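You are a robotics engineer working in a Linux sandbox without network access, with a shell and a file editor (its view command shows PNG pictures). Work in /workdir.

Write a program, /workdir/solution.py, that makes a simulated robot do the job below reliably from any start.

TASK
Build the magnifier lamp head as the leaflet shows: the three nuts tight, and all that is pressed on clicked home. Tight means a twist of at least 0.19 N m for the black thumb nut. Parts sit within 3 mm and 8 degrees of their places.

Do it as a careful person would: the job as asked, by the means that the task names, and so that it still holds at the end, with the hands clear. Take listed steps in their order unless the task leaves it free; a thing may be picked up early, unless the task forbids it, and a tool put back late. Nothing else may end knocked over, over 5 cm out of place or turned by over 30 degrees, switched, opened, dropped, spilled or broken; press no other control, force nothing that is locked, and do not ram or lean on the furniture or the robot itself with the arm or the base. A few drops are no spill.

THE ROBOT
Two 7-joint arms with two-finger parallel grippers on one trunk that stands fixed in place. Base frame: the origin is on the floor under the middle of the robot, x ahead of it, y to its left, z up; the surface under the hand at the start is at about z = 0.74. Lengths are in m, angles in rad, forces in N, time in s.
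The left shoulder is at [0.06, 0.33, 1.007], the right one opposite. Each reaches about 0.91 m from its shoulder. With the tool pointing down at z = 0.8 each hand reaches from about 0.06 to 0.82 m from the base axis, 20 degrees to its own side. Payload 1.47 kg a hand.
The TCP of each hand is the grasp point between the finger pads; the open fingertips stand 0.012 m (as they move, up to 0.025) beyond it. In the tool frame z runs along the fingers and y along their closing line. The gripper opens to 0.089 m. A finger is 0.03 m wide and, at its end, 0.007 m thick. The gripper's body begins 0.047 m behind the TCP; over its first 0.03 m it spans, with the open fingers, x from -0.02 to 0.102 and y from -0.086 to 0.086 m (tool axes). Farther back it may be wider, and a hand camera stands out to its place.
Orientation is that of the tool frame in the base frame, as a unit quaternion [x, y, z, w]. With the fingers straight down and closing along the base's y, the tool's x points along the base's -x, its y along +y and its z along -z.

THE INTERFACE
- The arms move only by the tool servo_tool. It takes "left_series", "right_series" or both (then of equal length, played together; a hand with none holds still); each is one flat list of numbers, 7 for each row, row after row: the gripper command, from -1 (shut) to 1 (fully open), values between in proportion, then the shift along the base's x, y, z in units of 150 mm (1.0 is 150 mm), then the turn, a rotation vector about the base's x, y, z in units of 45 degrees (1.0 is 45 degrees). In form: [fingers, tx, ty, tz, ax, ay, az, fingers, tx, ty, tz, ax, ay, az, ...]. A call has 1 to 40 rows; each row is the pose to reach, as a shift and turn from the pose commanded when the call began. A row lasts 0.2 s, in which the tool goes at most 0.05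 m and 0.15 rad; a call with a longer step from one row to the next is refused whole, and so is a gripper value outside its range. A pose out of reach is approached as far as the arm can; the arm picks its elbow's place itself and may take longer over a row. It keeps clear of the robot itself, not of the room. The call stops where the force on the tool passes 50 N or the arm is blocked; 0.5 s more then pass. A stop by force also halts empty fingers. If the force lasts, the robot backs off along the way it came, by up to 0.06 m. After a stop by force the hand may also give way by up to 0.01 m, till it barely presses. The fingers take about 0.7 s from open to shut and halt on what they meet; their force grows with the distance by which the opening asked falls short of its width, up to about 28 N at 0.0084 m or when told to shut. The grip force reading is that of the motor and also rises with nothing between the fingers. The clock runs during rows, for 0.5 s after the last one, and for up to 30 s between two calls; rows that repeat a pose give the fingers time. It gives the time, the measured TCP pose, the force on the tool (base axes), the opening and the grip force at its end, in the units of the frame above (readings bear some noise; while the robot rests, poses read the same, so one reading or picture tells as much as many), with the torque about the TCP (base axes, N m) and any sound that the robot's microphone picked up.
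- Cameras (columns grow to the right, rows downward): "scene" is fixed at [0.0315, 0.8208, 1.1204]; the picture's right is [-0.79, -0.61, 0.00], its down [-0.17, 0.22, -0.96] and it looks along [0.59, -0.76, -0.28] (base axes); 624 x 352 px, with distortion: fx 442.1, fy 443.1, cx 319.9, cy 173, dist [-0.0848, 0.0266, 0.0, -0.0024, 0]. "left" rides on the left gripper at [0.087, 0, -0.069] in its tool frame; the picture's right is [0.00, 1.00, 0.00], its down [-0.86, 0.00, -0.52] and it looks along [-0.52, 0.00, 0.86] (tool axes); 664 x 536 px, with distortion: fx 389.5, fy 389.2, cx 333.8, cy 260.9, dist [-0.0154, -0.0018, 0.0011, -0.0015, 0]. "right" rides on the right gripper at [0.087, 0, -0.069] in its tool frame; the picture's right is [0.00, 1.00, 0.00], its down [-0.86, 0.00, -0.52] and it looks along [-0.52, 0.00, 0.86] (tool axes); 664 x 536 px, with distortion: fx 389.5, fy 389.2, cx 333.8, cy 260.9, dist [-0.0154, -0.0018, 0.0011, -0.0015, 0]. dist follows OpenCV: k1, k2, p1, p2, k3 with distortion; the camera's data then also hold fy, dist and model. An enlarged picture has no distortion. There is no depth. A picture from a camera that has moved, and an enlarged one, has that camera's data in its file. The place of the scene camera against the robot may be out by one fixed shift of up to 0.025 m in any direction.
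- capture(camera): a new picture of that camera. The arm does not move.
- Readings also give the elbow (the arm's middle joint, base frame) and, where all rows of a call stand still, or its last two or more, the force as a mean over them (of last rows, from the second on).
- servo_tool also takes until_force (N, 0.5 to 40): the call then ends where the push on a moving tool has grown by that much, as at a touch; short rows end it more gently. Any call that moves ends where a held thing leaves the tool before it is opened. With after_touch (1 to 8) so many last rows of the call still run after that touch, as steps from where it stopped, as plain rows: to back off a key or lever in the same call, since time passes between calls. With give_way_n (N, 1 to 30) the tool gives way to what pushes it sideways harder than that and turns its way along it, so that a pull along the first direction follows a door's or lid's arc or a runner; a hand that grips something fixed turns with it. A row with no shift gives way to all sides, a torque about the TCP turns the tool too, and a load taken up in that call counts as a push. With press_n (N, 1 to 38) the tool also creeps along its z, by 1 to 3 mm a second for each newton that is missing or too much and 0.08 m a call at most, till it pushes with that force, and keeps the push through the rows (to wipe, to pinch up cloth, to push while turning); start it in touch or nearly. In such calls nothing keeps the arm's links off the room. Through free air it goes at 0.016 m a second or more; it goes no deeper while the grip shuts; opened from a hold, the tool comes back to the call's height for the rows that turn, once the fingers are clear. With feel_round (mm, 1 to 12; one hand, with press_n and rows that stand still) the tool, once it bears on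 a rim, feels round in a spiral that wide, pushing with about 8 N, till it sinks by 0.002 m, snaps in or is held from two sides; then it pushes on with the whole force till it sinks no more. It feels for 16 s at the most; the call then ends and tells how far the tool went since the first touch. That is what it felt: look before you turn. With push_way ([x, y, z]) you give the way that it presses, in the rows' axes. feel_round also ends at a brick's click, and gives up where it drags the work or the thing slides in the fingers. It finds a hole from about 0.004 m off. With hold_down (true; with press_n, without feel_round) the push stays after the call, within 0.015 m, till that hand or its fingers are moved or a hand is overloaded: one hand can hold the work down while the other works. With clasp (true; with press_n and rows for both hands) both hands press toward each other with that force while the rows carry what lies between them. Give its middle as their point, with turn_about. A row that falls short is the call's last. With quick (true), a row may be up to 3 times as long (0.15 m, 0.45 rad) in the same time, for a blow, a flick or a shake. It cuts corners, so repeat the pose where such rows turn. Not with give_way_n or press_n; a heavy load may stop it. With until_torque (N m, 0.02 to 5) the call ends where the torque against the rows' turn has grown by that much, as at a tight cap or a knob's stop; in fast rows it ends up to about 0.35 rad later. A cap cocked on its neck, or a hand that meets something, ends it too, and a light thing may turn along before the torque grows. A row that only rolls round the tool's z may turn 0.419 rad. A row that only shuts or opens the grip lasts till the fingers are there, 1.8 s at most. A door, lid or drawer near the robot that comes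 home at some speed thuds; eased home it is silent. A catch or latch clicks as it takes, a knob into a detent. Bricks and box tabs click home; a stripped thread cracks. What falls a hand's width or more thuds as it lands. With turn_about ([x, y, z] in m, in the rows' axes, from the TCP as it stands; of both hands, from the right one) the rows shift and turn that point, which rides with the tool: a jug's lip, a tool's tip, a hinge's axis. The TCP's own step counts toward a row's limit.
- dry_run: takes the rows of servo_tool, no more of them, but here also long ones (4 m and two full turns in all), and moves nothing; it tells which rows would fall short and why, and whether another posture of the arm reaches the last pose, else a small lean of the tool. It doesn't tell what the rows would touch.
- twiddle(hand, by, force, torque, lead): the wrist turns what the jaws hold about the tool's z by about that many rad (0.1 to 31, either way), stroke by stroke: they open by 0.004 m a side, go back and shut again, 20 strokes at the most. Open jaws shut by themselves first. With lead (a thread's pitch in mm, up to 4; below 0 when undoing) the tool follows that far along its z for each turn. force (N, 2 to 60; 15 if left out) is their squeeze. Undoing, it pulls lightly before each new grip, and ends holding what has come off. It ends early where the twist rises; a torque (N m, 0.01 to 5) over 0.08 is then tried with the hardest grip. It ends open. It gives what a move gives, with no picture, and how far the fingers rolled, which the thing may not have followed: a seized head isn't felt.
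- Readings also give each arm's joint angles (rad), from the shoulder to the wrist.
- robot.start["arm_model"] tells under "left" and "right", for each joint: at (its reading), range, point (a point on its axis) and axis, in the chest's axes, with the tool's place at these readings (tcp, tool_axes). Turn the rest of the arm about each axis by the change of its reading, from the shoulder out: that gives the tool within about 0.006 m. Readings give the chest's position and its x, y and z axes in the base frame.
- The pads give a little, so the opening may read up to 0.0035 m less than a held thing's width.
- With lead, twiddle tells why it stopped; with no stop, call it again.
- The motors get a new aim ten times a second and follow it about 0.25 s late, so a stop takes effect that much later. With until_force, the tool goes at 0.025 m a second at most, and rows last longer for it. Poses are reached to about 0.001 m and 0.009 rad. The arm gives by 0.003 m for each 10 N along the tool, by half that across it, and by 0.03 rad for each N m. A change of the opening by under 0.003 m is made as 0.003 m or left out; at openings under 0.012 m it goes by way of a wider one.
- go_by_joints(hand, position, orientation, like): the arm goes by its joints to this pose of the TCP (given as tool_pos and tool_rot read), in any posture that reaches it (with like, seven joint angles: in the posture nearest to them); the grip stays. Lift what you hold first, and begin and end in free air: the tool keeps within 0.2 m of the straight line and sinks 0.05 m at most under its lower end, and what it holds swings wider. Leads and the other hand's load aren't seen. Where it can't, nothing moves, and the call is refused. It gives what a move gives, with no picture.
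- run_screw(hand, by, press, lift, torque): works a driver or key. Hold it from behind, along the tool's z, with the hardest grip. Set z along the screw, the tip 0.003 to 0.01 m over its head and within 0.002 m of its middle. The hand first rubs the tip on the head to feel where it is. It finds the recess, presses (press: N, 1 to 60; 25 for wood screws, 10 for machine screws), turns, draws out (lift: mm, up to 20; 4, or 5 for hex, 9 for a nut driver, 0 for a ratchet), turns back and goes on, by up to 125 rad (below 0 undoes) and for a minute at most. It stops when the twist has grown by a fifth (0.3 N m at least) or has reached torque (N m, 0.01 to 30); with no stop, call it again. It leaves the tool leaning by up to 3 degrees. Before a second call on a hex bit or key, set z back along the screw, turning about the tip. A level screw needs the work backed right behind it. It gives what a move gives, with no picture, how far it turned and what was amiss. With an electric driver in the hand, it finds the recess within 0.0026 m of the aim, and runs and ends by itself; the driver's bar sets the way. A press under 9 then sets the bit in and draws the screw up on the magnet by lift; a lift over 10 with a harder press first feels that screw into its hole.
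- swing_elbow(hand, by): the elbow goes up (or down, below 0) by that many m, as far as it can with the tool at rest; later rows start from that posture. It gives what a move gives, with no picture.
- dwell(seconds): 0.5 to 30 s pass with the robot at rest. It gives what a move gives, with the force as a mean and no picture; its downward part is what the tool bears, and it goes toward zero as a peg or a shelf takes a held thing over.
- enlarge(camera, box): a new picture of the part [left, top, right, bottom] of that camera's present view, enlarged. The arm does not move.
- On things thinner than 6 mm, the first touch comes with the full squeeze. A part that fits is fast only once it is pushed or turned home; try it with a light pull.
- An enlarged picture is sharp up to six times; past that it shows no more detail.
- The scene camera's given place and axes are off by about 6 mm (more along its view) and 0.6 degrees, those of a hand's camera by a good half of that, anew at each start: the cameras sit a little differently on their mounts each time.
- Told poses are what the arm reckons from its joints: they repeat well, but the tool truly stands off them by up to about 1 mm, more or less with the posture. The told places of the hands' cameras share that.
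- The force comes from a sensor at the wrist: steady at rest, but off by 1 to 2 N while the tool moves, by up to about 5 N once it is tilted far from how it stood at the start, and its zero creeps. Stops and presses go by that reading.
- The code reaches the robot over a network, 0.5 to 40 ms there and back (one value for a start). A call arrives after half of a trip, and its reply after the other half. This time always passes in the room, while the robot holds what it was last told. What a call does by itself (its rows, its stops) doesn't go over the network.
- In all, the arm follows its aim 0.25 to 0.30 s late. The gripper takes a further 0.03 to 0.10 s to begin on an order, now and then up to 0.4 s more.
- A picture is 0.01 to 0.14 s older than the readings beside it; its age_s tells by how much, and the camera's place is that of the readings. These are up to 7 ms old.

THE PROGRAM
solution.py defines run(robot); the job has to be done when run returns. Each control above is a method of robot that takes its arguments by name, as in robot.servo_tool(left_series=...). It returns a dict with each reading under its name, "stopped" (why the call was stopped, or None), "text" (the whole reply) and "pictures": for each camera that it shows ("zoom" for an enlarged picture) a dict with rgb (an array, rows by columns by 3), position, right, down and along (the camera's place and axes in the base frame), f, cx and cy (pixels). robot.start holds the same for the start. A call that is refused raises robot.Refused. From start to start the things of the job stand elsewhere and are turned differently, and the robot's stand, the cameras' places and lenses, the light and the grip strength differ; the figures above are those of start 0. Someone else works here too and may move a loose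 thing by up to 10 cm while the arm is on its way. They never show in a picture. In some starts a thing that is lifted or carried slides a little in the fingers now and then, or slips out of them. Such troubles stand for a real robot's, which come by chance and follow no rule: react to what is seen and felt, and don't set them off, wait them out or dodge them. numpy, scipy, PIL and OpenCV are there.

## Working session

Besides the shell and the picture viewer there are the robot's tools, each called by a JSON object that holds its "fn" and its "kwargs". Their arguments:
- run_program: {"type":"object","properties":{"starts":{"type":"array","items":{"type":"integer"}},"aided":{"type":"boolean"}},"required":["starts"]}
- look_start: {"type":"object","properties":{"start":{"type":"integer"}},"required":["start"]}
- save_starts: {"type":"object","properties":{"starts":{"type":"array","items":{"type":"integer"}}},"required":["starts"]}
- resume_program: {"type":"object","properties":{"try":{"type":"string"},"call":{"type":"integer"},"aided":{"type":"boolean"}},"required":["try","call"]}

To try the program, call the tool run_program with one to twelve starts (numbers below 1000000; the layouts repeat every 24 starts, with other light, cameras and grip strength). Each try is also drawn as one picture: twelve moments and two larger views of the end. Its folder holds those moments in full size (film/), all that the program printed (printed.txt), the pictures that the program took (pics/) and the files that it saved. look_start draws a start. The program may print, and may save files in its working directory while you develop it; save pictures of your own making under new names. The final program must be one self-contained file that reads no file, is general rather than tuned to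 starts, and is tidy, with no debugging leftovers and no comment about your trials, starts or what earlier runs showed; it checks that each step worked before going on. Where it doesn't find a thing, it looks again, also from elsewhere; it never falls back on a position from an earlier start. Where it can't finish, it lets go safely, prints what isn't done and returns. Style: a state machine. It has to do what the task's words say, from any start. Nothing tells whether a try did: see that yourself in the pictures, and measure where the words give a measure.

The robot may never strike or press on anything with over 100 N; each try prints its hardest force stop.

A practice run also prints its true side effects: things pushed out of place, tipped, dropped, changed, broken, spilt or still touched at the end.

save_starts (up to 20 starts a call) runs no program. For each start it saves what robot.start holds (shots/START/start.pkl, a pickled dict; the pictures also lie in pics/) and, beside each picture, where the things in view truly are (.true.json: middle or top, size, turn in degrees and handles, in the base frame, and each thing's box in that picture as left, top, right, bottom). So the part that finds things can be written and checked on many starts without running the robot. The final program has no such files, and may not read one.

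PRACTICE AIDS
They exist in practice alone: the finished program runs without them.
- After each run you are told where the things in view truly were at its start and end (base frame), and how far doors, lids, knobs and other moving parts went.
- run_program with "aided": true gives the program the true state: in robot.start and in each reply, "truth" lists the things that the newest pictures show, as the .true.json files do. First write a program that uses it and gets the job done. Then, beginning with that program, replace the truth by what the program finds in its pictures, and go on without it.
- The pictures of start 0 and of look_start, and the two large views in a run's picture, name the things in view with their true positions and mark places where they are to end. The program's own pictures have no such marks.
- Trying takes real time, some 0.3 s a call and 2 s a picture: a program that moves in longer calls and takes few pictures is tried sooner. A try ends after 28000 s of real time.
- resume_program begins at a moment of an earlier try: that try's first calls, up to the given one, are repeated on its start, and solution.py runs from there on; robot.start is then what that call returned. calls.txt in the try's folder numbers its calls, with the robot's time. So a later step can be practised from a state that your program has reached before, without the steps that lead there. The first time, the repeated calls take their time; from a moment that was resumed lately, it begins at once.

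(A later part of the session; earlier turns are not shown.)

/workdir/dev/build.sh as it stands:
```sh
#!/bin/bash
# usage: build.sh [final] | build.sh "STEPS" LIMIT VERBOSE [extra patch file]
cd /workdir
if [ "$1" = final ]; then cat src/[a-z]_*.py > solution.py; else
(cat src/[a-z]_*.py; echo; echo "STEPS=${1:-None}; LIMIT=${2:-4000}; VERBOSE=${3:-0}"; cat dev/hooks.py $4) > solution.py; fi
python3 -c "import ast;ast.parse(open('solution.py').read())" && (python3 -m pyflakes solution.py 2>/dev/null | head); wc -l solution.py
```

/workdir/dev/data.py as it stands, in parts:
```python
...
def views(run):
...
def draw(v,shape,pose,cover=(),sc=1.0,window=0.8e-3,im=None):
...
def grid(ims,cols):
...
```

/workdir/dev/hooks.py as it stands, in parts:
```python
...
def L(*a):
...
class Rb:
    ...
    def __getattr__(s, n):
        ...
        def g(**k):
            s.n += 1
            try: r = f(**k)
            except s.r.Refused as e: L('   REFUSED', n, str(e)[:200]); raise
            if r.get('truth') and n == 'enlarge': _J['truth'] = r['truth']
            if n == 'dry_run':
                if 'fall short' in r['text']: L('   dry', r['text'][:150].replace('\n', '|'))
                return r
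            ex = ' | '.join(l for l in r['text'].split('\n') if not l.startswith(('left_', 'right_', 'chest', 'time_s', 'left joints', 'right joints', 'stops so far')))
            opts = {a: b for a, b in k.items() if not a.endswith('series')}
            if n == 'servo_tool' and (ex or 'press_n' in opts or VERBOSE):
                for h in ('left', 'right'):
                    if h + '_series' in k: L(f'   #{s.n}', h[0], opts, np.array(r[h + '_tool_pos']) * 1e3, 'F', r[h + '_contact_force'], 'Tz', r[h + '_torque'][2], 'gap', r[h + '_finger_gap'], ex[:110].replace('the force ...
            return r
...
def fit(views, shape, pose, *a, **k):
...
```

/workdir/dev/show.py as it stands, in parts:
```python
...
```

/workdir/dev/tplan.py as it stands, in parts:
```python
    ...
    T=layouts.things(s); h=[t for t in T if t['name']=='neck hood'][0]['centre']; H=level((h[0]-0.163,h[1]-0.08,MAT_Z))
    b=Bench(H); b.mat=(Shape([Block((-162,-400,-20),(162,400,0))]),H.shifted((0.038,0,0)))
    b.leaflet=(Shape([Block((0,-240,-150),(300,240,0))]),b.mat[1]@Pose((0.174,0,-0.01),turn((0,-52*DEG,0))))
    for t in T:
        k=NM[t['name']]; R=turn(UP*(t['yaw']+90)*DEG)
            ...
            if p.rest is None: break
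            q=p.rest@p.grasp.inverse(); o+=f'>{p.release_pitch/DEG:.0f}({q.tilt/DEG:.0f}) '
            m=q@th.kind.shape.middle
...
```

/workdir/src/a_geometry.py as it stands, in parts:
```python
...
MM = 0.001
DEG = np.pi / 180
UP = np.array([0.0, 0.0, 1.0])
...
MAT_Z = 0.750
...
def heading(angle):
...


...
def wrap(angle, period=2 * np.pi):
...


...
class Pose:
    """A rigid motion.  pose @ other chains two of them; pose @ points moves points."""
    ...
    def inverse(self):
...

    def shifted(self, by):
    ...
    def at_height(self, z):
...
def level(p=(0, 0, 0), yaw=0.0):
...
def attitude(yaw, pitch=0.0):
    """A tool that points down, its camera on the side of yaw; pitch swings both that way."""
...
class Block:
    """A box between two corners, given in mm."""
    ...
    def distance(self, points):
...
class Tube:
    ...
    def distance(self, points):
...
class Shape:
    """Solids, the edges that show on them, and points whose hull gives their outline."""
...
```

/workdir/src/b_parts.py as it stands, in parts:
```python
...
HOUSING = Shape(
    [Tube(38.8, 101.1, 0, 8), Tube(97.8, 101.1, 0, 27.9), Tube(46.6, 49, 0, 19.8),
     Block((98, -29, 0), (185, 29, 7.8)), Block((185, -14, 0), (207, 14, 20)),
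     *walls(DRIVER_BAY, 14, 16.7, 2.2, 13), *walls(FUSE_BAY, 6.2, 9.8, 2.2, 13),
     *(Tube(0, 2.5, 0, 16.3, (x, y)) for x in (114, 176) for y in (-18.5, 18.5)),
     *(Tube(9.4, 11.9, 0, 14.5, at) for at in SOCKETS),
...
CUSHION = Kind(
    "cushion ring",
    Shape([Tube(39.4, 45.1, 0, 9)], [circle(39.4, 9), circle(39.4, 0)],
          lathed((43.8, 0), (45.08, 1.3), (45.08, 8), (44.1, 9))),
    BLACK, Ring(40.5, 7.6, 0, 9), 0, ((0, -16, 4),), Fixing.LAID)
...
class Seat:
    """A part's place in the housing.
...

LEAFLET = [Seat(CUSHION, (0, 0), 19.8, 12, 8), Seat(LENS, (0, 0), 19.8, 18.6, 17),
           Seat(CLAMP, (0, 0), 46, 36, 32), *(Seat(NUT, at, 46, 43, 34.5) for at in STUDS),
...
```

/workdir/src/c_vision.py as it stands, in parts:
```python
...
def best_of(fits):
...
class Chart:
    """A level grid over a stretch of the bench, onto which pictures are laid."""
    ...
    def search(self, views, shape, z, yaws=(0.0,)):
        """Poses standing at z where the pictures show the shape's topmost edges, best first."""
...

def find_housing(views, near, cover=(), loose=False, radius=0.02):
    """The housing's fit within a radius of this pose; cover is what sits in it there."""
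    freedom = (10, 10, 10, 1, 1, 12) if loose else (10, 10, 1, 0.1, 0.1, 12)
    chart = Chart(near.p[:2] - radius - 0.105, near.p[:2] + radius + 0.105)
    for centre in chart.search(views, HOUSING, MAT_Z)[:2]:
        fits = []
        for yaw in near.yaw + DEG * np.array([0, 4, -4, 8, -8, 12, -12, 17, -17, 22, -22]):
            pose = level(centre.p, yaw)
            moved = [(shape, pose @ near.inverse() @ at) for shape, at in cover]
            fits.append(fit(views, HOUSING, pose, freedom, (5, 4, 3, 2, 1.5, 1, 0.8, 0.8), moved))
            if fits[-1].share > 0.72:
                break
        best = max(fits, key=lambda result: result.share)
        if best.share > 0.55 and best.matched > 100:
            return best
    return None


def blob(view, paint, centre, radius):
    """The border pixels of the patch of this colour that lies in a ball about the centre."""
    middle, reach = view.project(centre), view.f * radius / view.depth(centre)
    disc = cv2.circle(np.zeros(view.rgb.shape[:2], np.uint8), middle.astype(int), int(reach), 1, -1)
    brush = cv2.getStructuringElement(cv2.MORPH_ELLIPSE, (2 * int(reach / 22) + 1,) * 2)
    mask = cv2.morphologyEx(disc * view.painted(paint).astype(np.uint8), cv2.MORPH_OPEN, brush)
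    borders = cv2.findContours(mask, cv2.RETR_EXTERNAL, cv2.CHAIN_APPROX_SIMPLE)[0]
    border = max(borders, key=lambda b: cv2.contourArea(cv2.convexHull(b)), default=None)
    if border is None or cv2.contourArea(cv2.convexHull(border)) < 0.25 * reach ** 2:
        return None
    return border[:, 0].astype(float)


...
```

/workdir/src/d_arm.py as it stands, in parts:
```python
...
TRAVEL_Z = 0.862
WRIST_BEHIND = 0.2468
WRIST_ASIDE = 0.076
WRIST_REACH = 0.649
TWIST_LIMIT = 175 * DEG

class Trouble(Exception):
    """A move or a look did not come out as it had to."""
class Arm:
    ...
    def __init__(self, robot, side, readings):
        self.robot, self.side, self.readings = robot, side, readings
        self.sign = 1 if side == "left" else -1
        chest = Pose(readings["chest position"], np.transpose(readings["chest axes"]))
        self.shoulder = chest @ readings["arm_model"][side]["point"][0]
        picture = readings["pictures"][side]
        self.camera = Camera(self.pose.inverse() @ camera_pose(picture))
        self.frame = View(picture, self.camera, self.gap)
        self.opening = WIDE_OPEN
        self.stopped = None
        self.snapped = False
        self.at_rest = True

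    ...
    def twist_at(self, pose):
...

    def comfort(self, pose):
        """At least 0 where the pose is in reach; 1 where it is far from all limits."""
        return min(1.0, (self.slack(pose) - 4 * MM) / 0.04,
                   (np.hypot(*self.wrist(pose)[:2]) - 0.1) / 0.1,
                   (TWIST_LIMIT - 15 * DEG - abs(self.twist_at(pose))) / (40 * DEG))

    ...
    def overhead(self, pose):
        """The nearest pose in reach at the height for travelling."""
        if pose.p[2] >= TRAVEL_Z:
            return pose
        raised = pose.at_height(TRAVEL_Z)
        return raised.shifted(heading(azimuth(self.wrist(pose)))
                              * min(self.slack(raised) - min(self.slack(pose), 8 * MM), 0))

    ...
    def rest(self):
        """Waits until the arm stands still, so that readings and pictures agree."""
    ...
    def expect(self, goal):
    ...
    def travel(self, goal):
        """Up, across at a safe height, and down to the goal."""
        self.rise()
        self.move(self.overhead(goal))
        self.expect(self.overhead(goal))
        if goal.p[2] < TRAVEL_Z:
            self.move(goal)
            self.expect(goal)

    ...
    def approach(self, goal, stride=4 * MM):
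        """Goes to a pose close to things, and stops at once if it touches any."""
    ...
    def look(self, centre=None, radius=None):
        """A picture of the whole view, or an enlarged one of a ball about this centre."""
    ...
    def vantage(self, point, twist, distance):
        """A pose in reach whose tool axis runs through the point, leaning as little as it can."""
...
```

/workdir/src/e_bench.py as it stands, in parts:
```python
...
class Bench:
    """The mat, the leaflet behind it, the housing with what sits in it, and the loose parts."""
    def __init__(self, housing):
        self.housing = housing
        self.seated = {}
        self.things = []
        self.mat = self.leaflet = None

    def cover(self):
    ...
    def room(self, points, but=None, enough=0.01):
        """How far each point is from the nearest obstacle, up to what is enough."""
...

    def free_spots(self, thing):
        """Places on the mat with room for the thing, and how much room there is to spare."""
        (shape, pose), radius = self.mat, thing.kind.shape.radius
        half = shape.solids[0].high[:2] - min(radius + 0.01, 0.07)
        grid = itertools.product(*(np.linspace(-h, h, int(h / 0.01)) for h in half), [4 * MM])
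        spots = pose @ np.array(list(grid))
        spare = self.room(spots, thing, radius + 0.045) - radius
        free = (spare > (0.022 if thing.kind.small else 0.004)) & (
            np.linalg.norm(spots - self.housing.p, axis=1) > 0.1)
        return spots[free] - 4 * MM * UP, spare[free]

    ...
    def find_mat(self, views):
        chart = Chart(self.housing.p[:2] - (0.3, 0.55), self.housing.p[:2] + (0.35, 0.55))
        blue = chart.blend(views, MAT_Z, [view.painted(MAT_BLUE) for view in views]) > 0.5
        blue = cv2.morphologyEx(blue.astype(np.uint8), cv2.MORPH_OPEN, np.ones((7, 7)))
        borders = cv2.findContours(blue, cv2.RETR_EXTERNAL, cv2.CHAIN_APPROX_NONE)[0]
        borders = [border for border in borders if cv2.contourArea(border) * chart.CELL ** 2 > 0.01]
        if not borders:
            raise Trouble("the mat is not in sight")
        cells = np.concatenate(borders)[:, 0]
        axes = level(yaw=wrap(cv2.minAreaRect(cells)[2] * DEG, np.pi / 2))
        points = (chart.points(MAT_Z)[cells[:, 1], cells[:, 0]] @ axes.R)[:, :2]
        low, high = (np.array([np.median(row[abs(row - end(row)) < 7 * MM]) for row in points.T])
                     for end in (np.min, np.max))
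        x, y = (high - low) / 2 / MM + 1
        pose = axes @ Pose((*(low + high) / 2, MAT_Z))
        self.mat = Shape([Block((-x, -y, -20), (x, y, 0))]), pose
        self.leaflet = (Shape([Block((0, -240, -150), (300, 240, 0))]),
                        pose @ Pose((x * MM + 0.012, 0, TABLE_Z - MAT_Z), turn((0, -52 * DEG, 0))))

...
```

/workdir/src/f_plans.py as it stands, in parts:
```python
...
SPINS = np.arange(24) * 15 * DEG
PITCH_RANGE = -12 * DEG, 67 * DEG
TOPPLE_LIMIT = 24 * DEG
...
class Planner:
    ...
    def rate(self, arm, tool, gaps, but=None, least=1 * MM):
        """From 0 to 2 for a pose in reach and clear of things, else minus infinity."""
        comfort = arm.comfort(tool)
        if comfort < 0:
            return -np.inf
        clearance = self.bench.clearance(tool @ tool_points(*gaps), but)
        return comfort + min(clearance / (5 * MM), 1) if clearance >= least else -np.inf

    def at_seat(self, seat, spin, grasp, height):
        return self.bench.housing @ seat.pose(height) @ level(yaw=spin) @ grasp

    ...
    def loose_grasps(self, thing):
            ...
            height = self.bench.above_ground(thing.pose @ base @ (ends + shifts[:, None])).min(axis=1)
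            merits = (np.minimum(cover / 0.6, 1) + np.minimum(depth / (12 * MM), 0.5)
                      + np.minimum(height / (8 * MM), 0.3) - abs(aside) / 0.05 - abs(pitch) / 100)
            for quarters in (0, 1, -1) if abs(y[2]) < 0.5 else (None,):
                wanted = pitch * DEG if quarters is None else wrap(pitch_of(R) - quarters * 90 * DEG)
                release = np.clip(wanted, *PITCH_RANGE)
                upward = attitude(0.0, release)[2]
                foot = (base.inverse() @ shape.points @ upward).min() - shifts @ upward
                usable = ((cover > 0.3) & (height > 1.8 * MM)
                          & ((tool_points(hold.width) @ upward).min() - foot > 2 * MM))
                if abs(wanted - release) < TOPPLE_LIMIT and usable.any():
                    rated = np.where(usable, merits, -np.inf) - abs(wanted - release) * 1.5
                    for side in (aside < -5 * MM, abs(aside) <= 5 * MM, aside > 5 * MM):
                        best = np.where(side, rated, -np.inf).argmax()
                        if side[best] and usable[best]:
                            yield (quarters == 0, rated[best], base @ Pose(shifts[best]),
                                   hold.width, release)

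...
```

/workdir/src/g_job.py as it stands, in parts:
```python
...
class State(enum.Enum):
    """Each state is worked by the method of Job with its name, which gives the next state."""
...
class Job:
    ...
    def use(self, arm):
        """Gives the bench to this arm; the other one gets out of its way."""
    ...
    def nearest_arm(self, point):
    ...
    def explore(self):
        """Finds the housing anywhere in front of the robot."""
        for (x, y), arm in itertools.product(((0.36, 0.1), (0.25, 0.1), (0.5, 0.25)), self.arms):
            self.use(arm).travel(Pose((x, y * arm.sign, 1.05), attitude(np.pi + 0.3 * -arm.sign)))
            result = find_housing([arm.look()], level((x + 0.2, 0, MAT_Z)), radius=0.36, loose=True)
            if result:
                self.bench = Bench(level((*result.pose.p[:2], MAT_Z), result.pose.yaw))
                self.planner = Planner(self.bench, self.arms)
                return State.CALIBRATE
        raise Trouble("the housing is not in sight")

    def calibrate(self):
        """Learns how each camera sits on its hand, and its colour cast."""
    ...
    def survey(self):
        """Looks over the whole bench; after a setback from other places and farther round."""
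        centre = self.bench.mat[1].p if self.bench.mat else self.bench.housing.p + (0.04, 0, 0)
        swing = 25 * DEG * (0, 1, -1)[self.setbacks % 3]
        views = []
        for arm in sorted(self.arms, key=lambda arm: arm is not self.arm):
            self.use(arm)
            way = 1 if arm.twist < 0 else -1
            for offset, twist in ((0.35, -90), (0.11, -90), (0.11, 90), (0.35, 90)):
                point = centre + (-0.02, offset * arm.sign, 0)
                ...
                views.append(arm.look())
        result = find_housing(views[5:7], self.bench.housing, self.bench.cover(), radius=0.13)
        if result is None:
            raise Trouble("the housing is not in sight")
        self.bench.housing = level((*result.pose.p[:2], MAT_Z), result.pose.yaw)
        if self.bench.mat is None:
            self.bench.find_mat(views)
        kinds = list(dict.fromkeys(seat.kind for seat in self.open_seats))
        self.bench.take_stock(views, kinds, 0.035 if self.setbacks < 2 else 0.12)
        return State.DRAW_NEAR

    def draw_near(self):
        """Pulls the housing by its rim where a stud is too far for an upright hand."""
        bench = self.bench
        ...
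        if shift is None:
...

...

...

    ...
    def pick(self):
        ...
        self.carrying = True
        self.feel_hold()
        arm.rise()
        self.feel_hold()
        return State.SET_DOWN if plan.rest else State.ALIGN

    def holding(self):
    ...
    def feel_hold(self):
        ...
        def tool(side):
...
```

```bash
cd /workdir && cat > dev/ed.py <<'EOF'
import glob
def rep(a,b,n=1):
    hits=[f for f in glob.glob('/workdir/src/*.py') if a in open(f).read()]
    assert len(hits)==1,(len(hits),a[:80])
    s=open(hits[0]).read(); assert s.count(a)==n,(s.count(a),a[:80])
    open(hits[0],'w').write(s.replace(a,b))
def between(a,b,new):
    hits=[f for f in glob.glob('/workdir/src/*.py') if a in open(f).read()]
    assert len(hits)==1,(len(hits),a[:80])
    s=open(hits[0]).read(); assert s.count(a)==1,a
    i=s.index(a); j=s.index(b,i+1) if b else len(s)
    open(hits[0],'w').write(s[:i]+new+s[j:])
EOF
python3 - <<'EOF'
import pickle,numpy as np
np.set_printoptions(precision=3,suppress=True)
S=pickle.load(open('shots/0/start.pkl','rb'))
for s in('left','right'):
    m=S['arm_model'][s]; R=np.array(m['tool_axes']).T; 
    print(s,np.degrees(m['at']).round(0),R.round(2).tolist()); print((np.array(m['point'])[3:]-m['tcp'])@R); print(np.array(m['axis'])[4:]@R)
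exec(open('dev/ed.py').read())
rep('Seat(CUSHION, (0, 0), 19.8, 12, 8)','Seat(CUSHION, (0, 0), 19.8, 18, 8)')
rep('''        raised = pose.at_height(TRAVEL_Z)
''','''        raised = pose.at_height(TRAVEL_Z + 0.04 * (pose.R[2, 2] > -0.6))
''')
rep('''    def comfort(self, pose):''','''    def wrist_joint(self, pose, twist):
        """Where the wrist's middle is, which lies to one side of the tool's axis."""
        return pose @ (-WRIST_ASIDE * heading(twist) - WRIST_BEHIND * UP)

    def comfort(self, pose):''')
rep('''        self.mat = self.leaflet = None
''','''        self.mat = self.leaflet = self.table = None
''')
rep('''        x, y = (high - low) / 2 / MM + 1
        pose = axes @ Pose((*(low + high) / 2, MAT_Z))
        self.mat = Shape([Block((-x, -y, -20), (x, y, 0))]), pose
''','''        self.lay_out(axes @ Pose((*(low + high) / 2, MAT_Z)), *((high - low) / 2 / MM + 1))

    def lay_out(self, pose, x, y):
        """Notes the mat, and what the arms keep out of: the leaflet and the neighbours' places."""
        self.mat = Shape([Block((-x, -y, -20), (x, y, 0))]), pose
        self.table = Shape([Block((-x - 60, -y - 50, -100), (x + 300, y + 50, 0)),
                            *(Block((-x - 100, side * (y + 50), -100), (x + 300, side * 1000, 70))
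                              for side in (1, -1))])
''')
rep('''    def free_spots(self, thing):''','''    def wrist_clearance(self, middles):
        table = self.table.distance(self.mat[1].inverse() @ middles)
        return min(table.min(), self.room(middles, enough=0.1).min()) - WRIST_RADIUS

    def free_spots(self, thing):''')
rep('WRIST_REACH = 0.649\n','WRIST_RADIUS = 0.064\nWRIST_REACH = 0.649\n')
rep('''        if comfort < 0:
            return -np.inf
''','''        if comfort < 0:
            return -np.inf
        twists = arm.twist_at(tool) + DEG * np.array([-30, 0, 30])
        if tool.R[2, 2] > -0.75 and self.bench.wrist_clearance(
                np.array([arm.wrist_joint(tool, twist) for twist in twists])) < 0:
            return -np.inf
''')
rep('PITCH_RANGE = -12 * DEG, 67 * DEG','PITCH_RANGE = -12 * DEG, 72 * DEG')
rep('usable = ((cover > 0.3)','usable = ((cover > 0.15)')
rep('abs(wanted - release) * 1.5','abs(wanted - release) * 2')
rep('''        self.feel_hold()
        arm.approach(plan.rest.shifted(UP * 8 * MM))
''','''        self.feel_hold()
        if self.bench.wrist_clearance(arm.wrist_joint(plan.rest, arm.twist)[None]) < 0:
            raise Trouble("the wrist would come too near the bench")
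        arm.approach(plan.rest.shifted(UP * 8 * MM))
''')
s=open('dev/tplan.py').read()
i=s.index("b.mat=(Shape"); j=s.index("    for t in T:")
open('dev/tplan.py','w').write(s[:i]+"b.lay_out(H.shifted((0.038,0,0)),162,400)\n"+s[j:].replace("({q.tilt/DEG:.0f}) ","({q.tilt/DEG:.0f},tw{p.arm.twist_at(p.rest)/DEG:.0f}) "))
EOF
time python3 dev/tplan.py 0 16
```

```text
left [  39.  -17.  -15.  127.   -5.   69. -154.] [[-1.0, -0.0, 0.0], [-0.0, 1.0, 0.0], [0.0, 0.0, -1.0]]
[[ 0.385  0.178 -0.295]
 [ 0.068  0.033 -0.247]
 [ 0.068  0.033 -0.247]
 [ 0.     0.    -0.15 ]]
[[ 0.843  0.406 -0.352]
 [-0.434  0.901 -0.   ]
 [ 0.     0.    -1.   ]]
right [  37.   -7.   -8.  119.   -1.   68. -151.] [[-1.0, -0.0, 0.0], [-0.0, 1.0, 0.0], [-0.0, 0.0, -1.0]]
[[ 0.369 -0.206 -0.305]
 [ 0.066 -0.037 -0.247]
 [ 0.066 -0.037 -0.247]
 [-0.     0.    -0.15 ]]
[[-0.806  0.454  0.38 ]
 [ 0.491  0.871  0.   ]
 [-0.    -0.     1.   ]]
0 pull None cush:r0 magn:r0 clam:r0 thumT90:l0>0(90,tw6) l5>72(23,tw85) l0 thum:l0>0(0,tw42) r0 thum:r0 yell:l0 yell:l0>0(0,tw-117) l0 yell:l0 purp:l0 purp:l0 purp:l0 fuseT90:r0>0(90,tw81) r0>72(18,tw-87) r35/p24 lamp:l15/p24 neck:l15/p24 dimm:r35/p24 diff:l0 1.7s
16 pull None cush:r0 magn:r0 clam:r0 thumT23:l0>23(0,tw-53) r0 thum:r0 thum:r0 yell:l0 yell:l0>0(0,tw-92) l0 yell:l0 purp:l-5>-5(0,tw41) l0 purpT90:r-5>72(13,tw87) l0 purp:l0 fuseT90:r0>72(18,tw-110) r15 lampT21:r0>0(0,tw20) r0 neck:l0 dimm:r0 diff:l0 2.3s
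real	0m43.012s
user	0m42.987s
sys	0m0.176s
```

```bash
cd /workdir && dev/build.sh None 700 0
```

```text
2199 solution.py
```

{"fn": "run_program", "kwargs": {"starts": [0], "aided": true}}

```text
start 0: the program ran to its end; ended at 548 s after 375 calls; force stops 0; side effects: none; picture: runs/015_start0/film.png
truly, at the start (base frame, m): cushion ring middle [0.712, -0.314, 0.754], turned -44.0 degrees; magnifier lens middle [0.526, -0.309, 0.757], turned 35.0 degrees; clamp ring middle [0.741, -0.133, 0.756], turned -90.0 degrees; black thumb nut middle [0.473, 0.191, 0.752], turned 92.0 degrees; black thumb nut middle [0.467, -0.019, 0.747], turned 45.0 degrees; black thumb nut middle [0.567, -0.191, 0.757], turned -98.0 degrees; yellow bulb unit middle [0.539, 0.197, 0.759], turned -90.0 degrees; yellow bulb unit middle [0.626, 0.469, 0.749], turned -40.0 degrees; yellow bulb unit middle [0.502, 0.287, 0.759], turned 111.0 degrees; purple bulb unit middle [0.489, 0.345, 0.759], turned -44.0 degrees; purple bulb unit middle [0.509, 0.425, 0.759], turned 92.0 degrees; purple bulb unit middle [0.552, 0.475, 0.749], turned -154.0 degrees; lamp driver middle [0.612, -0.116, 0.76], turned 119.0 degrees; red plug-in fuse middle [0.669, -0.23, 0.755], turned -161.0 degrees; neck hood middle [0.769, 0.137, 0.768], turned -90.0 degrees; dimmer knob middle [0.769, -0.021, 0.758], turned -90.0 degrees
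truly, at the end (base frame, m): cushion ring middle [0.712, -0.314, 0.754], turned -44.0 degrees; magnifier lens middle [0.526, -0.309, 0.757], turned 35.0 degrees; clamp ring middle [0.741, -0.133, 0.756], turned -90.0 degrees; black thumb nut middle [0.473, 0.191, 0.752], turned 92.0 degrees; black thumb nut middle [0.467, -0.019, 0.747], turned 45.0 degrees; black thumb nut middle [0.567, -0.191, 0.757], turned -98.0 degrees; yellow bulb unit middle [0.539, 0.197, 0.759], turned -90.0 degrees; yellow bulb unit middle [0.626, 0.469, 0.749], turned -40.0 degrees; yellow bulb unit middle [0.502, 0.287, 0.759], turned 111.0 degrees; purple bulb unit middle [0.489, 0.345, 0.759], turned -44.0 degrees; purple bulb unit middle [0.509, 0.425, 0.759], turned 92.0 degrees; purple bulb unit middle [0.552, 0.475, 0.749], turned -154.0 degrees; lamp driver middle [0.612, -0.116, 0.76], turned 119.0 degrees; red plug-in fuse middle [0.669, -0.23, 0.755], turned -161.0 degrees; neck hood middle [0.769, 0.137, 0.768], turned -90.0 degrees; dimmer knob middle [0.769, -0.021, 0.758], turned -90.0 degrees
CALIBRATE: the left camera does not see the housing well
CALIBRATE: the left camera does not see the housing well
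CALIBRATE: the left camera does not see the housing well
CALIBRATE: the left camera does not see the housing well
CALIBRATE: the left camera does not see the housing well
CALIBRATE: the left camera does not see the housing well
CALIBRATE: the left camera does not see the housing well
CALIBRATE: the left camera does not see the housing well
CALIBRATE: the left camera does not see the housing well
CALIBRATE: the left camera does not see the housing well
CALIBRATE: the left camera does not see the housing well
Not done: cushion ring not fitted, magnifier lens not fitted, clamp ring not fitted, thumb nut not fitted, thumb nut not fitted, thumb nut not fitted, yellow bulb unit not fitted, yellow bulb unit not fitted, yellow bulb unit not fitted, purple bulb unit not fitted, purple bulb unit not fitted, purple bulb unit not fitted, fuse not fitted, lamp driver not fitted, neck hood not fitted, dimmer knob not fitted, diffuser ring not fitted
time 548.2 calls 375 views 108
```

```bash
cd /workdir && head -12 runs/015_start0/log.txt; python3 dev/show.py 015 0.55 5 2 3 4 5 6 7 8 9 10 11
```

```text
    0.0 EXPLORE cushion ring #0 l tw -154/-158 elbow 1.30
   15.3 CALIBRATE cushion ring #8 r tw 157/160 elbow 1.30
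   64.2 TROUBLE the left camera does not see the housing well
   64.2 RECOVER cushion ring #55 l tw 114/130 elbow 1.22
   64.2 EXPLORE cushion ring #55 l tw 114/130 elbow 1.22
   90.8 CALIBRATE cushion ring #64 r tw 175/160 elbow 1.29
  116.6 TROUBLE the left camera does not see the housing well
  116.6 RECOVER cushion ring #88 l tw 103/130 elbow 1.18
  116.6 EXPLORE cushion ring #88 l tw 103/130 elbow 1.18
  131.4 CALIBRATE cushion ring #95 r tw 175/160 elbow 1.29
  158.2 TROUBLE the left camera does not see the housing well
  158.2 RECOVER cushion ring #119 l tw -98/-130 elbow 1.13
```

View /tmp/a.png

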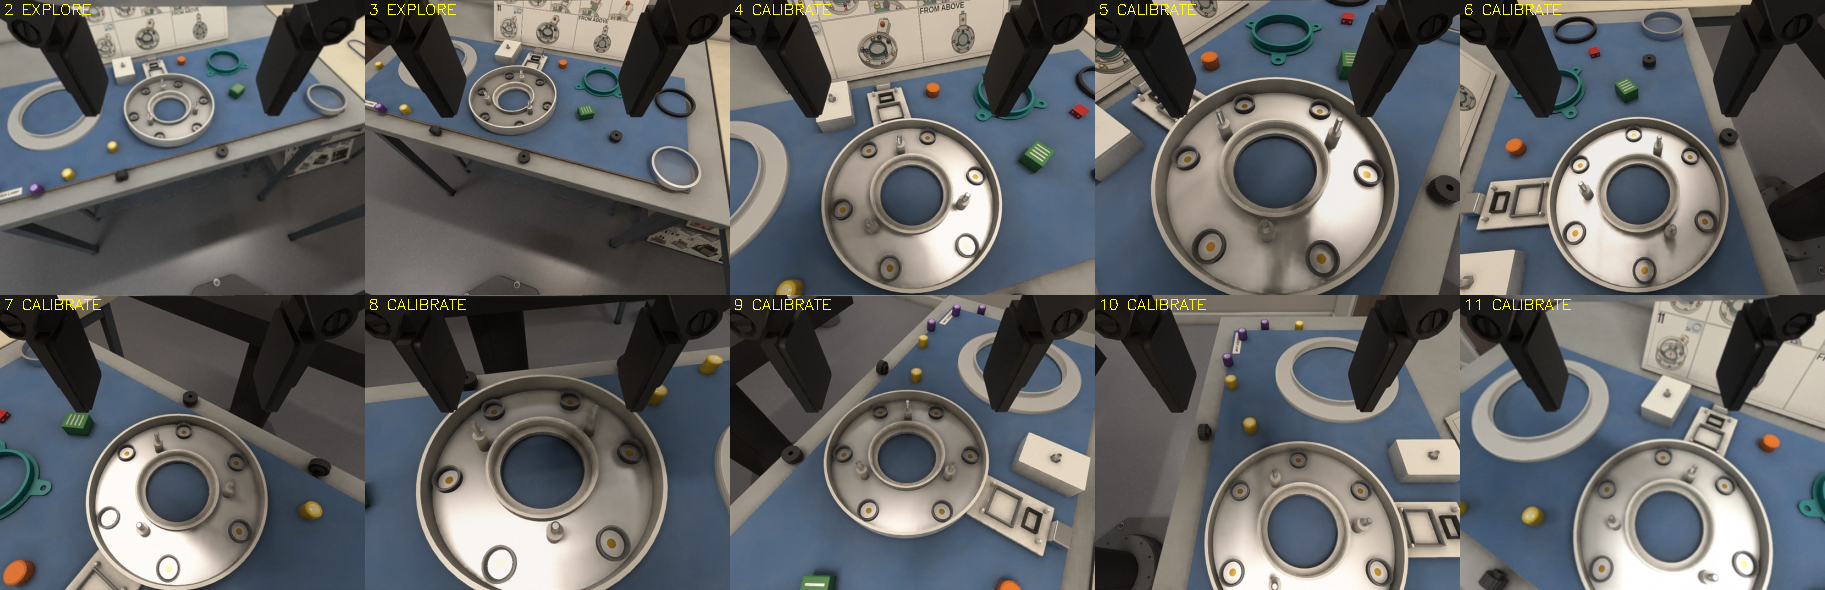

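```bash
cd /workdir && cat > /tmp/t.py <<'EOF'
exec(open('/workdir/dev/data.py').read())
V=views('015'); H=level((0.606,0.057,0.75))
ims=[]
for n in [2,3,4,5]+list(range(11,18)):
    v=V[n]; ch=Chart(H.p[:2]-0.125,H.p[:2]+0.125); c=ch.search([v],HOUSING,MAT_Z)
    r=fit([v],HOUSING,H,(10,10,10,1,1,12),(5,4,3,2,1.5,1,.8,.8)); print(n,[ (q.p-H.p)[:2]*1e3 for q in c[:2]],r.matched,r.visible,round(r.share,2),(r.pose.p-H.p)*1e3)
    if n in(11,13): ims.append(draw(v,HOUSING,r.pose,sc=1.4))
cv2.imwrite('/tmp/a.png',grid(ims,2))
EOF
python3 /tmp/t.py
```

```text
2 [array([-5. , -0.5]), array([-35.,  -2.])] 138 477 0.29 [-2.4 -1.1  0.4]
3 [array([-5. , -0.5]), array([-29. , -18.5])] 131 464 0.28 [ 0.7  0.2 -0.6]
4 [array([-2. ,  5.5]), array([-17., -59.])] 238 543 0.44 [-0.2  2.2 -1. ]
5 [array([-2. ,  5.5]), array([-17. ,  32.5])] 474 515 0.92 [ 1.7  2.8 -3.6]
11 [array([-0.5,  1. ]), array([-50. , -24.5])] 339 450 0.75 [ 2.5  0.5 -5.1]
12 [array([-0.5, -2. ]), array([-14., -29.])] 363 533 0.68 [ 2.   1.4 -5.5]
13 [array([ 1., -2.]), array([  4., -32.])] 461 522 0.88 [-0.3  2.3 -5.5]
14 [array([1. , 2.5]), array([ 16. , -24.5])] 394 508 0.78 [-1.7  2.6 -5.3]
15 [array([1., 1.]), array([-23. ,  20.5])] 392 503 0.78 [-3.   0.3 -5.2]
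16 [array([1., 1.]), array([ 4., 31.])] 451 528 0.85 [-1.7 -1.7 -5.4]
17 [array([-3.5,  1. ]), array([-9.5, 31. ])] 393 566 0.69 [-0.7 -2.4 -5.2]
```

View /tmp/a.png

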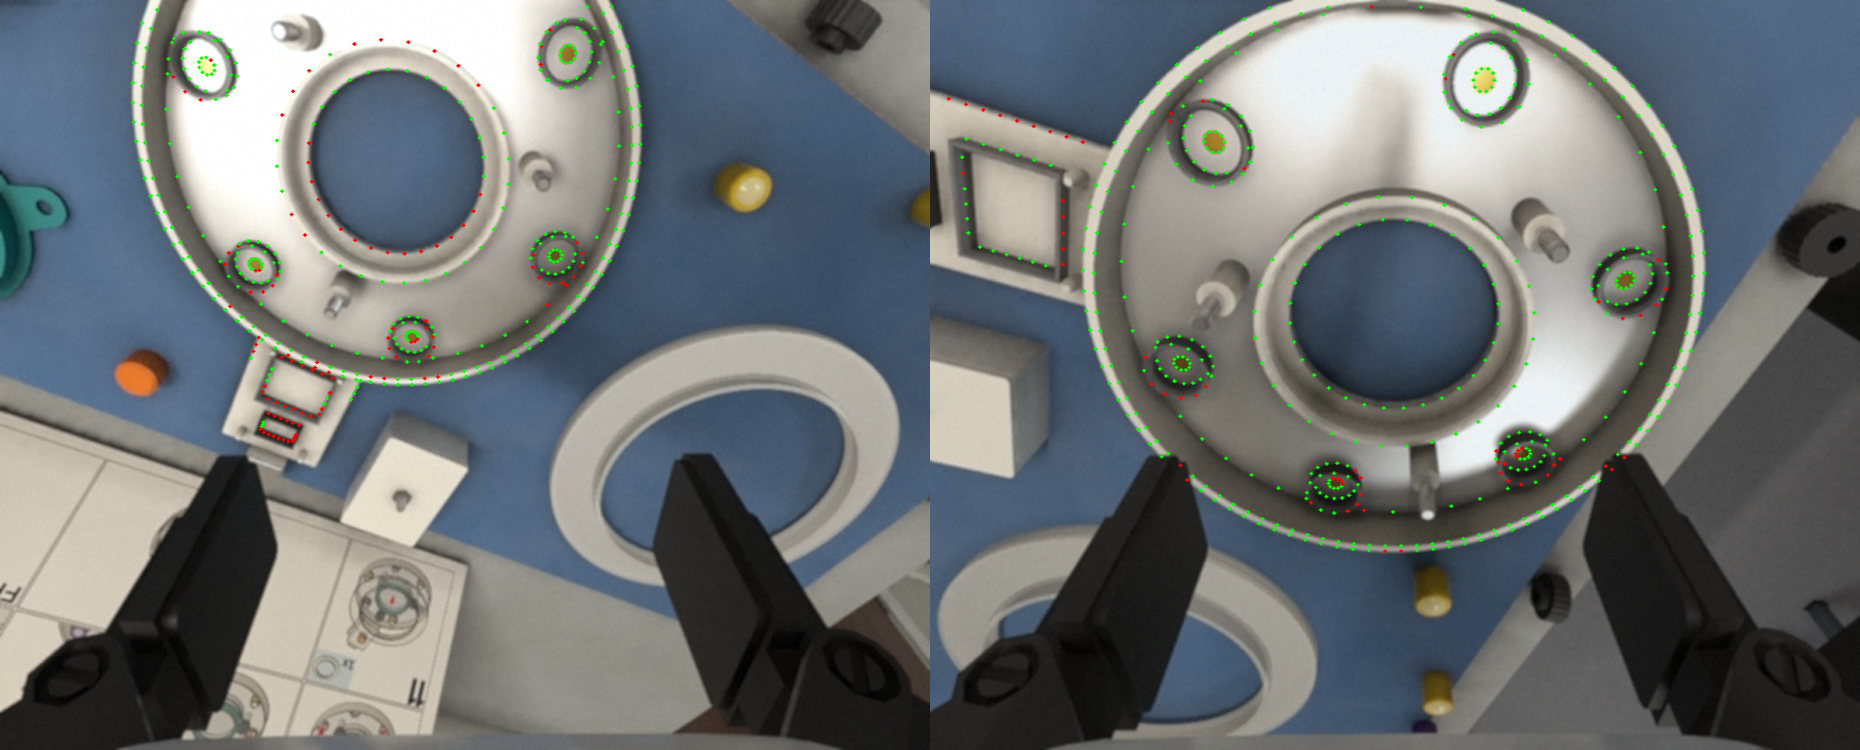

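```bash
cd /workdir && cat > /tmp/t.py <<'EOF'
exec(open('/workdir/dev/data.py').read())
V=views('015'); H=level((0.606,0.057,0.75))
for n in [2,3,4,5]+list(range(11,18)):
    v=V[n]; ch=Chart(H.p[:2]-0.125,H.p[:2]+0.125); o=[]
    for z in (-8,-4,0,4):
        c=ch.search([v],HOUSING,MAT_Z+z*MM)
        r=fit([v],HOUSING,c[0],(10,10,10,1,1,12),(5,4,3,2,1.5,1,.8,.8))
        r2=fit([v],HOUSING,c[0],(10,10,10,1,1,12),(2.5,2,2,1.5,1.5,1,.8,.8))
        o.append(f'{r.share:.2f}/{r2.share:.2f} {(r2.pose.p-H.p)[2]*1e3:.1f}')
    r=find_housing([v],H,loose=True)
    print(n,o,r and round(r.share,2))
EOF
python3 /tmp/t.py
```

```text
2 ['0.34/0.21 -7.9', '0.35/0.26 -4.4', '0.37/0.26 1.8', '0.22/0.25 7.2'] None
3 ['0.63/0.64 -3.9', '0.64/0.63 -3.9', '0.64/0.64 -3.8', '0.64/0.39 2.5'] 0.64
4 ['0.91/0.43 -6.8', '0.91/0.91 -3.9', '0.91/0.39 -0.3', '0.33/0.35 3.6'] 0.91
5 ['0.44/0.39 -7.4', '0.93/0.93 -3.6', '0.93/0.45 -2.3', '0.32/0.30 4.5'] 0.93
11 ['0.75/0.75 -5.1', '0.75/0.75 -5.1', '0.77/0.40 -0.7', '0.30/0.27 3.3'] 0.77
12 ['0.69/0.68 -5.5', '0.68/0.69 -5.5', '0.31/0.30 -0.3', '0.35/0.31 3.7'] None
13 ['0.88/0.39 -8.1', '0.89/0.88 -5.5', '0.39/0.41 -1.3', '0.28/0.28 4.1'] None
14 ['0.79/0.78 -5.3', '0.78/0.79 -5.3', '0.81/0.40 -2.1', '0.23/0.25 1.5'] 0.81
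15 ['0.79/0.79 -5.2', '0.79/0.78 -5.1', '0.78/0.31 -0.7', '0.26/0.24 1.8'] 0.78
16 ['0.87/0.46 -6.6', '0.86/0.85 -5.4', '0.87/0.34 -2.3', '0.27/0.25 4.2'] 0.87
17 ['0.69/0.36 -8.4', '0.69/0.70 -5.2', '0.47/0.38 -2.9', '0.35/0.25 2.7'] None
```

```bash
cd /workdir && python3 - <<'EOF'
exec(open('dev/ed.py').read())
between('def find_housing(','def blob(','''def find_housing(views, near, cover=(), loose=False, radius=0.02):
    """The housing's fit within a radius of this pose; cover is what sits in it there.

    A loose fit allows for a camera that is not calibrated yet.
    """
    freedom = (10, 10, 10, 1, 1, 12) if loose else (10, 10, 1.5, 0.2, 0.2, 12)
    chart = Chart(near.p[:2] - radius - 0.105, near.p[:2] + radius + 0.105)
    heights = MAT_Z + MM * np.array([0, -4, 4, -8, 8] if loose else [0, -2, 2])
    centres = [chart.search(views, HOUSING, z)[:2] for z in heights]
    centres = filter(None, itertools.chain(*itertools.zip_longest(*centres)))
    fits = []
    for swing, centre in itertools.product((0, 5, -5, 10, -10, 16, -16, 22, -22), centres):
        pose = level(centre.p, near.yaw + swing * DEG)
        moved = [(shape, pose @ near.inverse() @ at) for shape, at in cover]
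        fits.append(fit(views, HOUSING, pose, freedom, (5, 4, 3, 2, 1.5, 1, 0.8, 0.8), moved))
        if fits[-1].share > 0.66:
            break
    best = best_of(fits)
    return best if best and best.share > 0.55 and best.matched > 100 else None


''')
between('''            self.use(arm).travel(Pose((x, y * arm.sign''','''        raise Trouble("the housing is not in sight")

    def calibrate''','''            self.use(arm).travel(Pose((x, y * arm.sign, 1.05), attitude(np.pi + 0.6 * arm.sign)))
            chart = Chart((x - 0.15, -0.45), (x + 0.55, 0.45))
            for guess in chart.search([arm.look()], HOUSING, MAT_Z)[:2]:
                arm.travel(arm.vantage(guess.p, -120 * DEG * arm.sign, 0.17))
                result = find_housing([arm.look()], guess, loose=True)
                if result:
                    self.bench = Bench(level((*result.pose.p[:2], MAT_Z), result.pose.yaw))
                    self.planner = Planner(self.bench, self.arms)
                    return State.CALIBRATE
''')
rep('attitude(np.pi + 0.6 * arm.sign)','attitude(np.pi + 0.15 * arm.sign)')
rep('''        self.expect(self.overhead(goal))
        if goal''','''        self.expect(self.overhead(goal))
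        if abs(wrap(self.twist - self.twist_at(self.pose))) > 14 * DEG:
            self.readings.update(self.robot.swing_elbow(hand=self.side, by=0.15))
        if goal''')
rep('''        result = find_housing(views[5:7], self.bench.housing, self.bench.cover(), radius=0.13)
        if result is None:
            raise Trouble("the housing is not in sight")
        self.bench.housing = level((*result.pose.p[:2], MAT_Z), result.pose.yaw)
        if self.bench.mat is None:
            self.bench.find_mat(views)
''','''        if self.bench.mat is None:
            self.bench.find_mat(views)
        else:
            self.relocate(views)
''')
rep('''    def draw_near(self):''','''    def relocate(self, views):
        """Finds the housing anew, in case that it has been moved."""
        bench = self.bench
        for guess in [bench.housing, *bench.chart(0.1).search(views, HOUSING, MAT_Z)[:2]]:
            arm = self.use(self.nearest_arm(guess.p))
            arm.travel(arm.vantage(guess.p, 0.0, 0.15))
            near = level(guess.p, bench.housing.yaw)
            cover = [(shape, near @ bench.housing.inverse() @ at) for shape, at in bench.cover()]
            result = find_housing([arm.look()], near, cover)
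            if result:
                bench.housing = level(result.pose.p, result.pose.yaw)
                return
        raise Trouble("the housing is not in sight")

    def draw_near(self):''')
s=open('dev/hooks.py').read()
s=s.replace("            if n == 'dry_run':","            if n == 'swing_elbow': L('   swing', k['hand'], r[k['hand'] + '_elbow'], round(r[k['hand'] + '_joint angles'][6] / DEG), r['stopped'])\n            if n == 'dry_run':")
open('dev/hooks.py','w').write(s)
EOF
dev/build.sh None 700 0
```

```text
2220 solution.py
```

{"fn": "run_program", "kwargs": {"starts": [0], "aided": true}}

```text
start 0: the program ran to its end; ended at 765 s after 448 calls; force stops 0; side effects: none; picture: runs/016_start0/film.png
truly, at the start (base frame, m): cushion ring middle [0.712, -0.314, 0.754], turned -44.0 degrees; magnifier lens middle [0.526, -0.309, 0.757], turned 35.0 degrees; clamp ring middle [0.741, -0.133, 0.756], turned -90.0 degrees; black thumb nut middle [0.473, 0.191, 0.752], turned 92.0 degrees; black thumb nut middle [0.467, -0.019, 0.747], turned 45.0 degrees; black thumb nut middle [0.567, -0.191, 0.757], turned -98.0 degrees; yellow bulb unit middle [0.539, 0.197, 0.759], turned -90.0 degrees; yellow bulb unit middle [0.626, 0.469, 0.749], turned -40.0 degrees; yellow bulb unit middle [0.502, 0.287, 0.759], turned 111.0 degrees; purple bulb unit middle [0.489, 0.345, 0.759], turned -44.0 degrees; purple bulb unit middle [0.509, 0.425, 0.759], turned 92.0 degrees; purple bulb unit middle [0.552, 0.475, 0.749], turned -154.0 degrees; lamp driver middle [0.612, -0.116, 0.76], turned 119.0 degrees; red plug-in fuse middle [0.669, -0.23, 0.755], turned -161.0 degrees; neck hood middle [0.769, 0.137, 0.768], turned -90.0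 degrees; dimmer knob middle [0.769, -0.021, 0.758], turned -90.0 degrees
truly, at the end (base frame, m): cushion ring middle [0.605, 0.057, 0.762], turned -15.0 degrees; magnifier lens middle [0.526, -0.309, 0.757], turned 35.0 degrees; clamp ring middle [0.741, -0.133, 0.756], turned -90.0 degrees; black thumb nut middle [0.473, 0.191, 0.752], turned 92.0 degrees; black thumb nut middle [0.467, -0.019, 0.747], turned 45.0 degrees; black thumb nut middle [0.567, -0.191, 0.757], turned -98.0 degrees; yellow bulb unit middle [0.539, 0.197, 0.759], turned -90.0 degrees; yellow bulb unit middle [0.626, 0.469, 0.749], turned -40.0 degrees; yellow bulb unit middle [0.502, 0.287, 0.759], turned 111.0 degrees; purple bulb unit middle [0.489, 0.345, 0.759], turned -44.0 degrees; purple bulb unit middle [0.509, 0.425, 0.759], turned 92.0 degrees; purple bulb unit middle [0.552, 0.475, 0.749], turned -154.0 degrees; lamp driver middle [0.612, -0.116, 0.76], turned 119.0 degrees; red plug-in fuse middle [0.669, -0.23, 0.755], turned -161.0 degrees; neck hood middle [0.769, 0.137, 0.768], turned -90.0 degrees; dimmer knob middle [0.769, -0.021, 0.758], turned -90.0 degrees
INSPECT: the cushion ring is not where it was
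CHOOSE: no cushion ring is in sight
CHOOSE: no cushion ring is in sight
CHOOSE: no cushion ring is in sight
CHOOSE: no cushion ring is in sight
CHOOSE: no cushion ring is in sight
CHOOSE: no cushion ring is in sight
CHOOSE: no cushion ring is in sight
CHOOSE: no cushion ring is in sight
Not done: cushion ring not fitted, magnifier lens not fitted, clamp ring not fitted, thumb nut not fitted, thumb nut not fitted, thumb nut not fitted, yellow bulb unit not fitted, yellow bulb unit not fitted, yellow bulb unit not fitted, purple bulb unit not fitted, purple bulb unit not fitted, purple bulb unit not fitted, fuse not fitted, lamp driver not fitted, neck hood not fitted, dimmer knob not fitted, diffuser ring not fitted
time 764.5 calls 448 views 117
```

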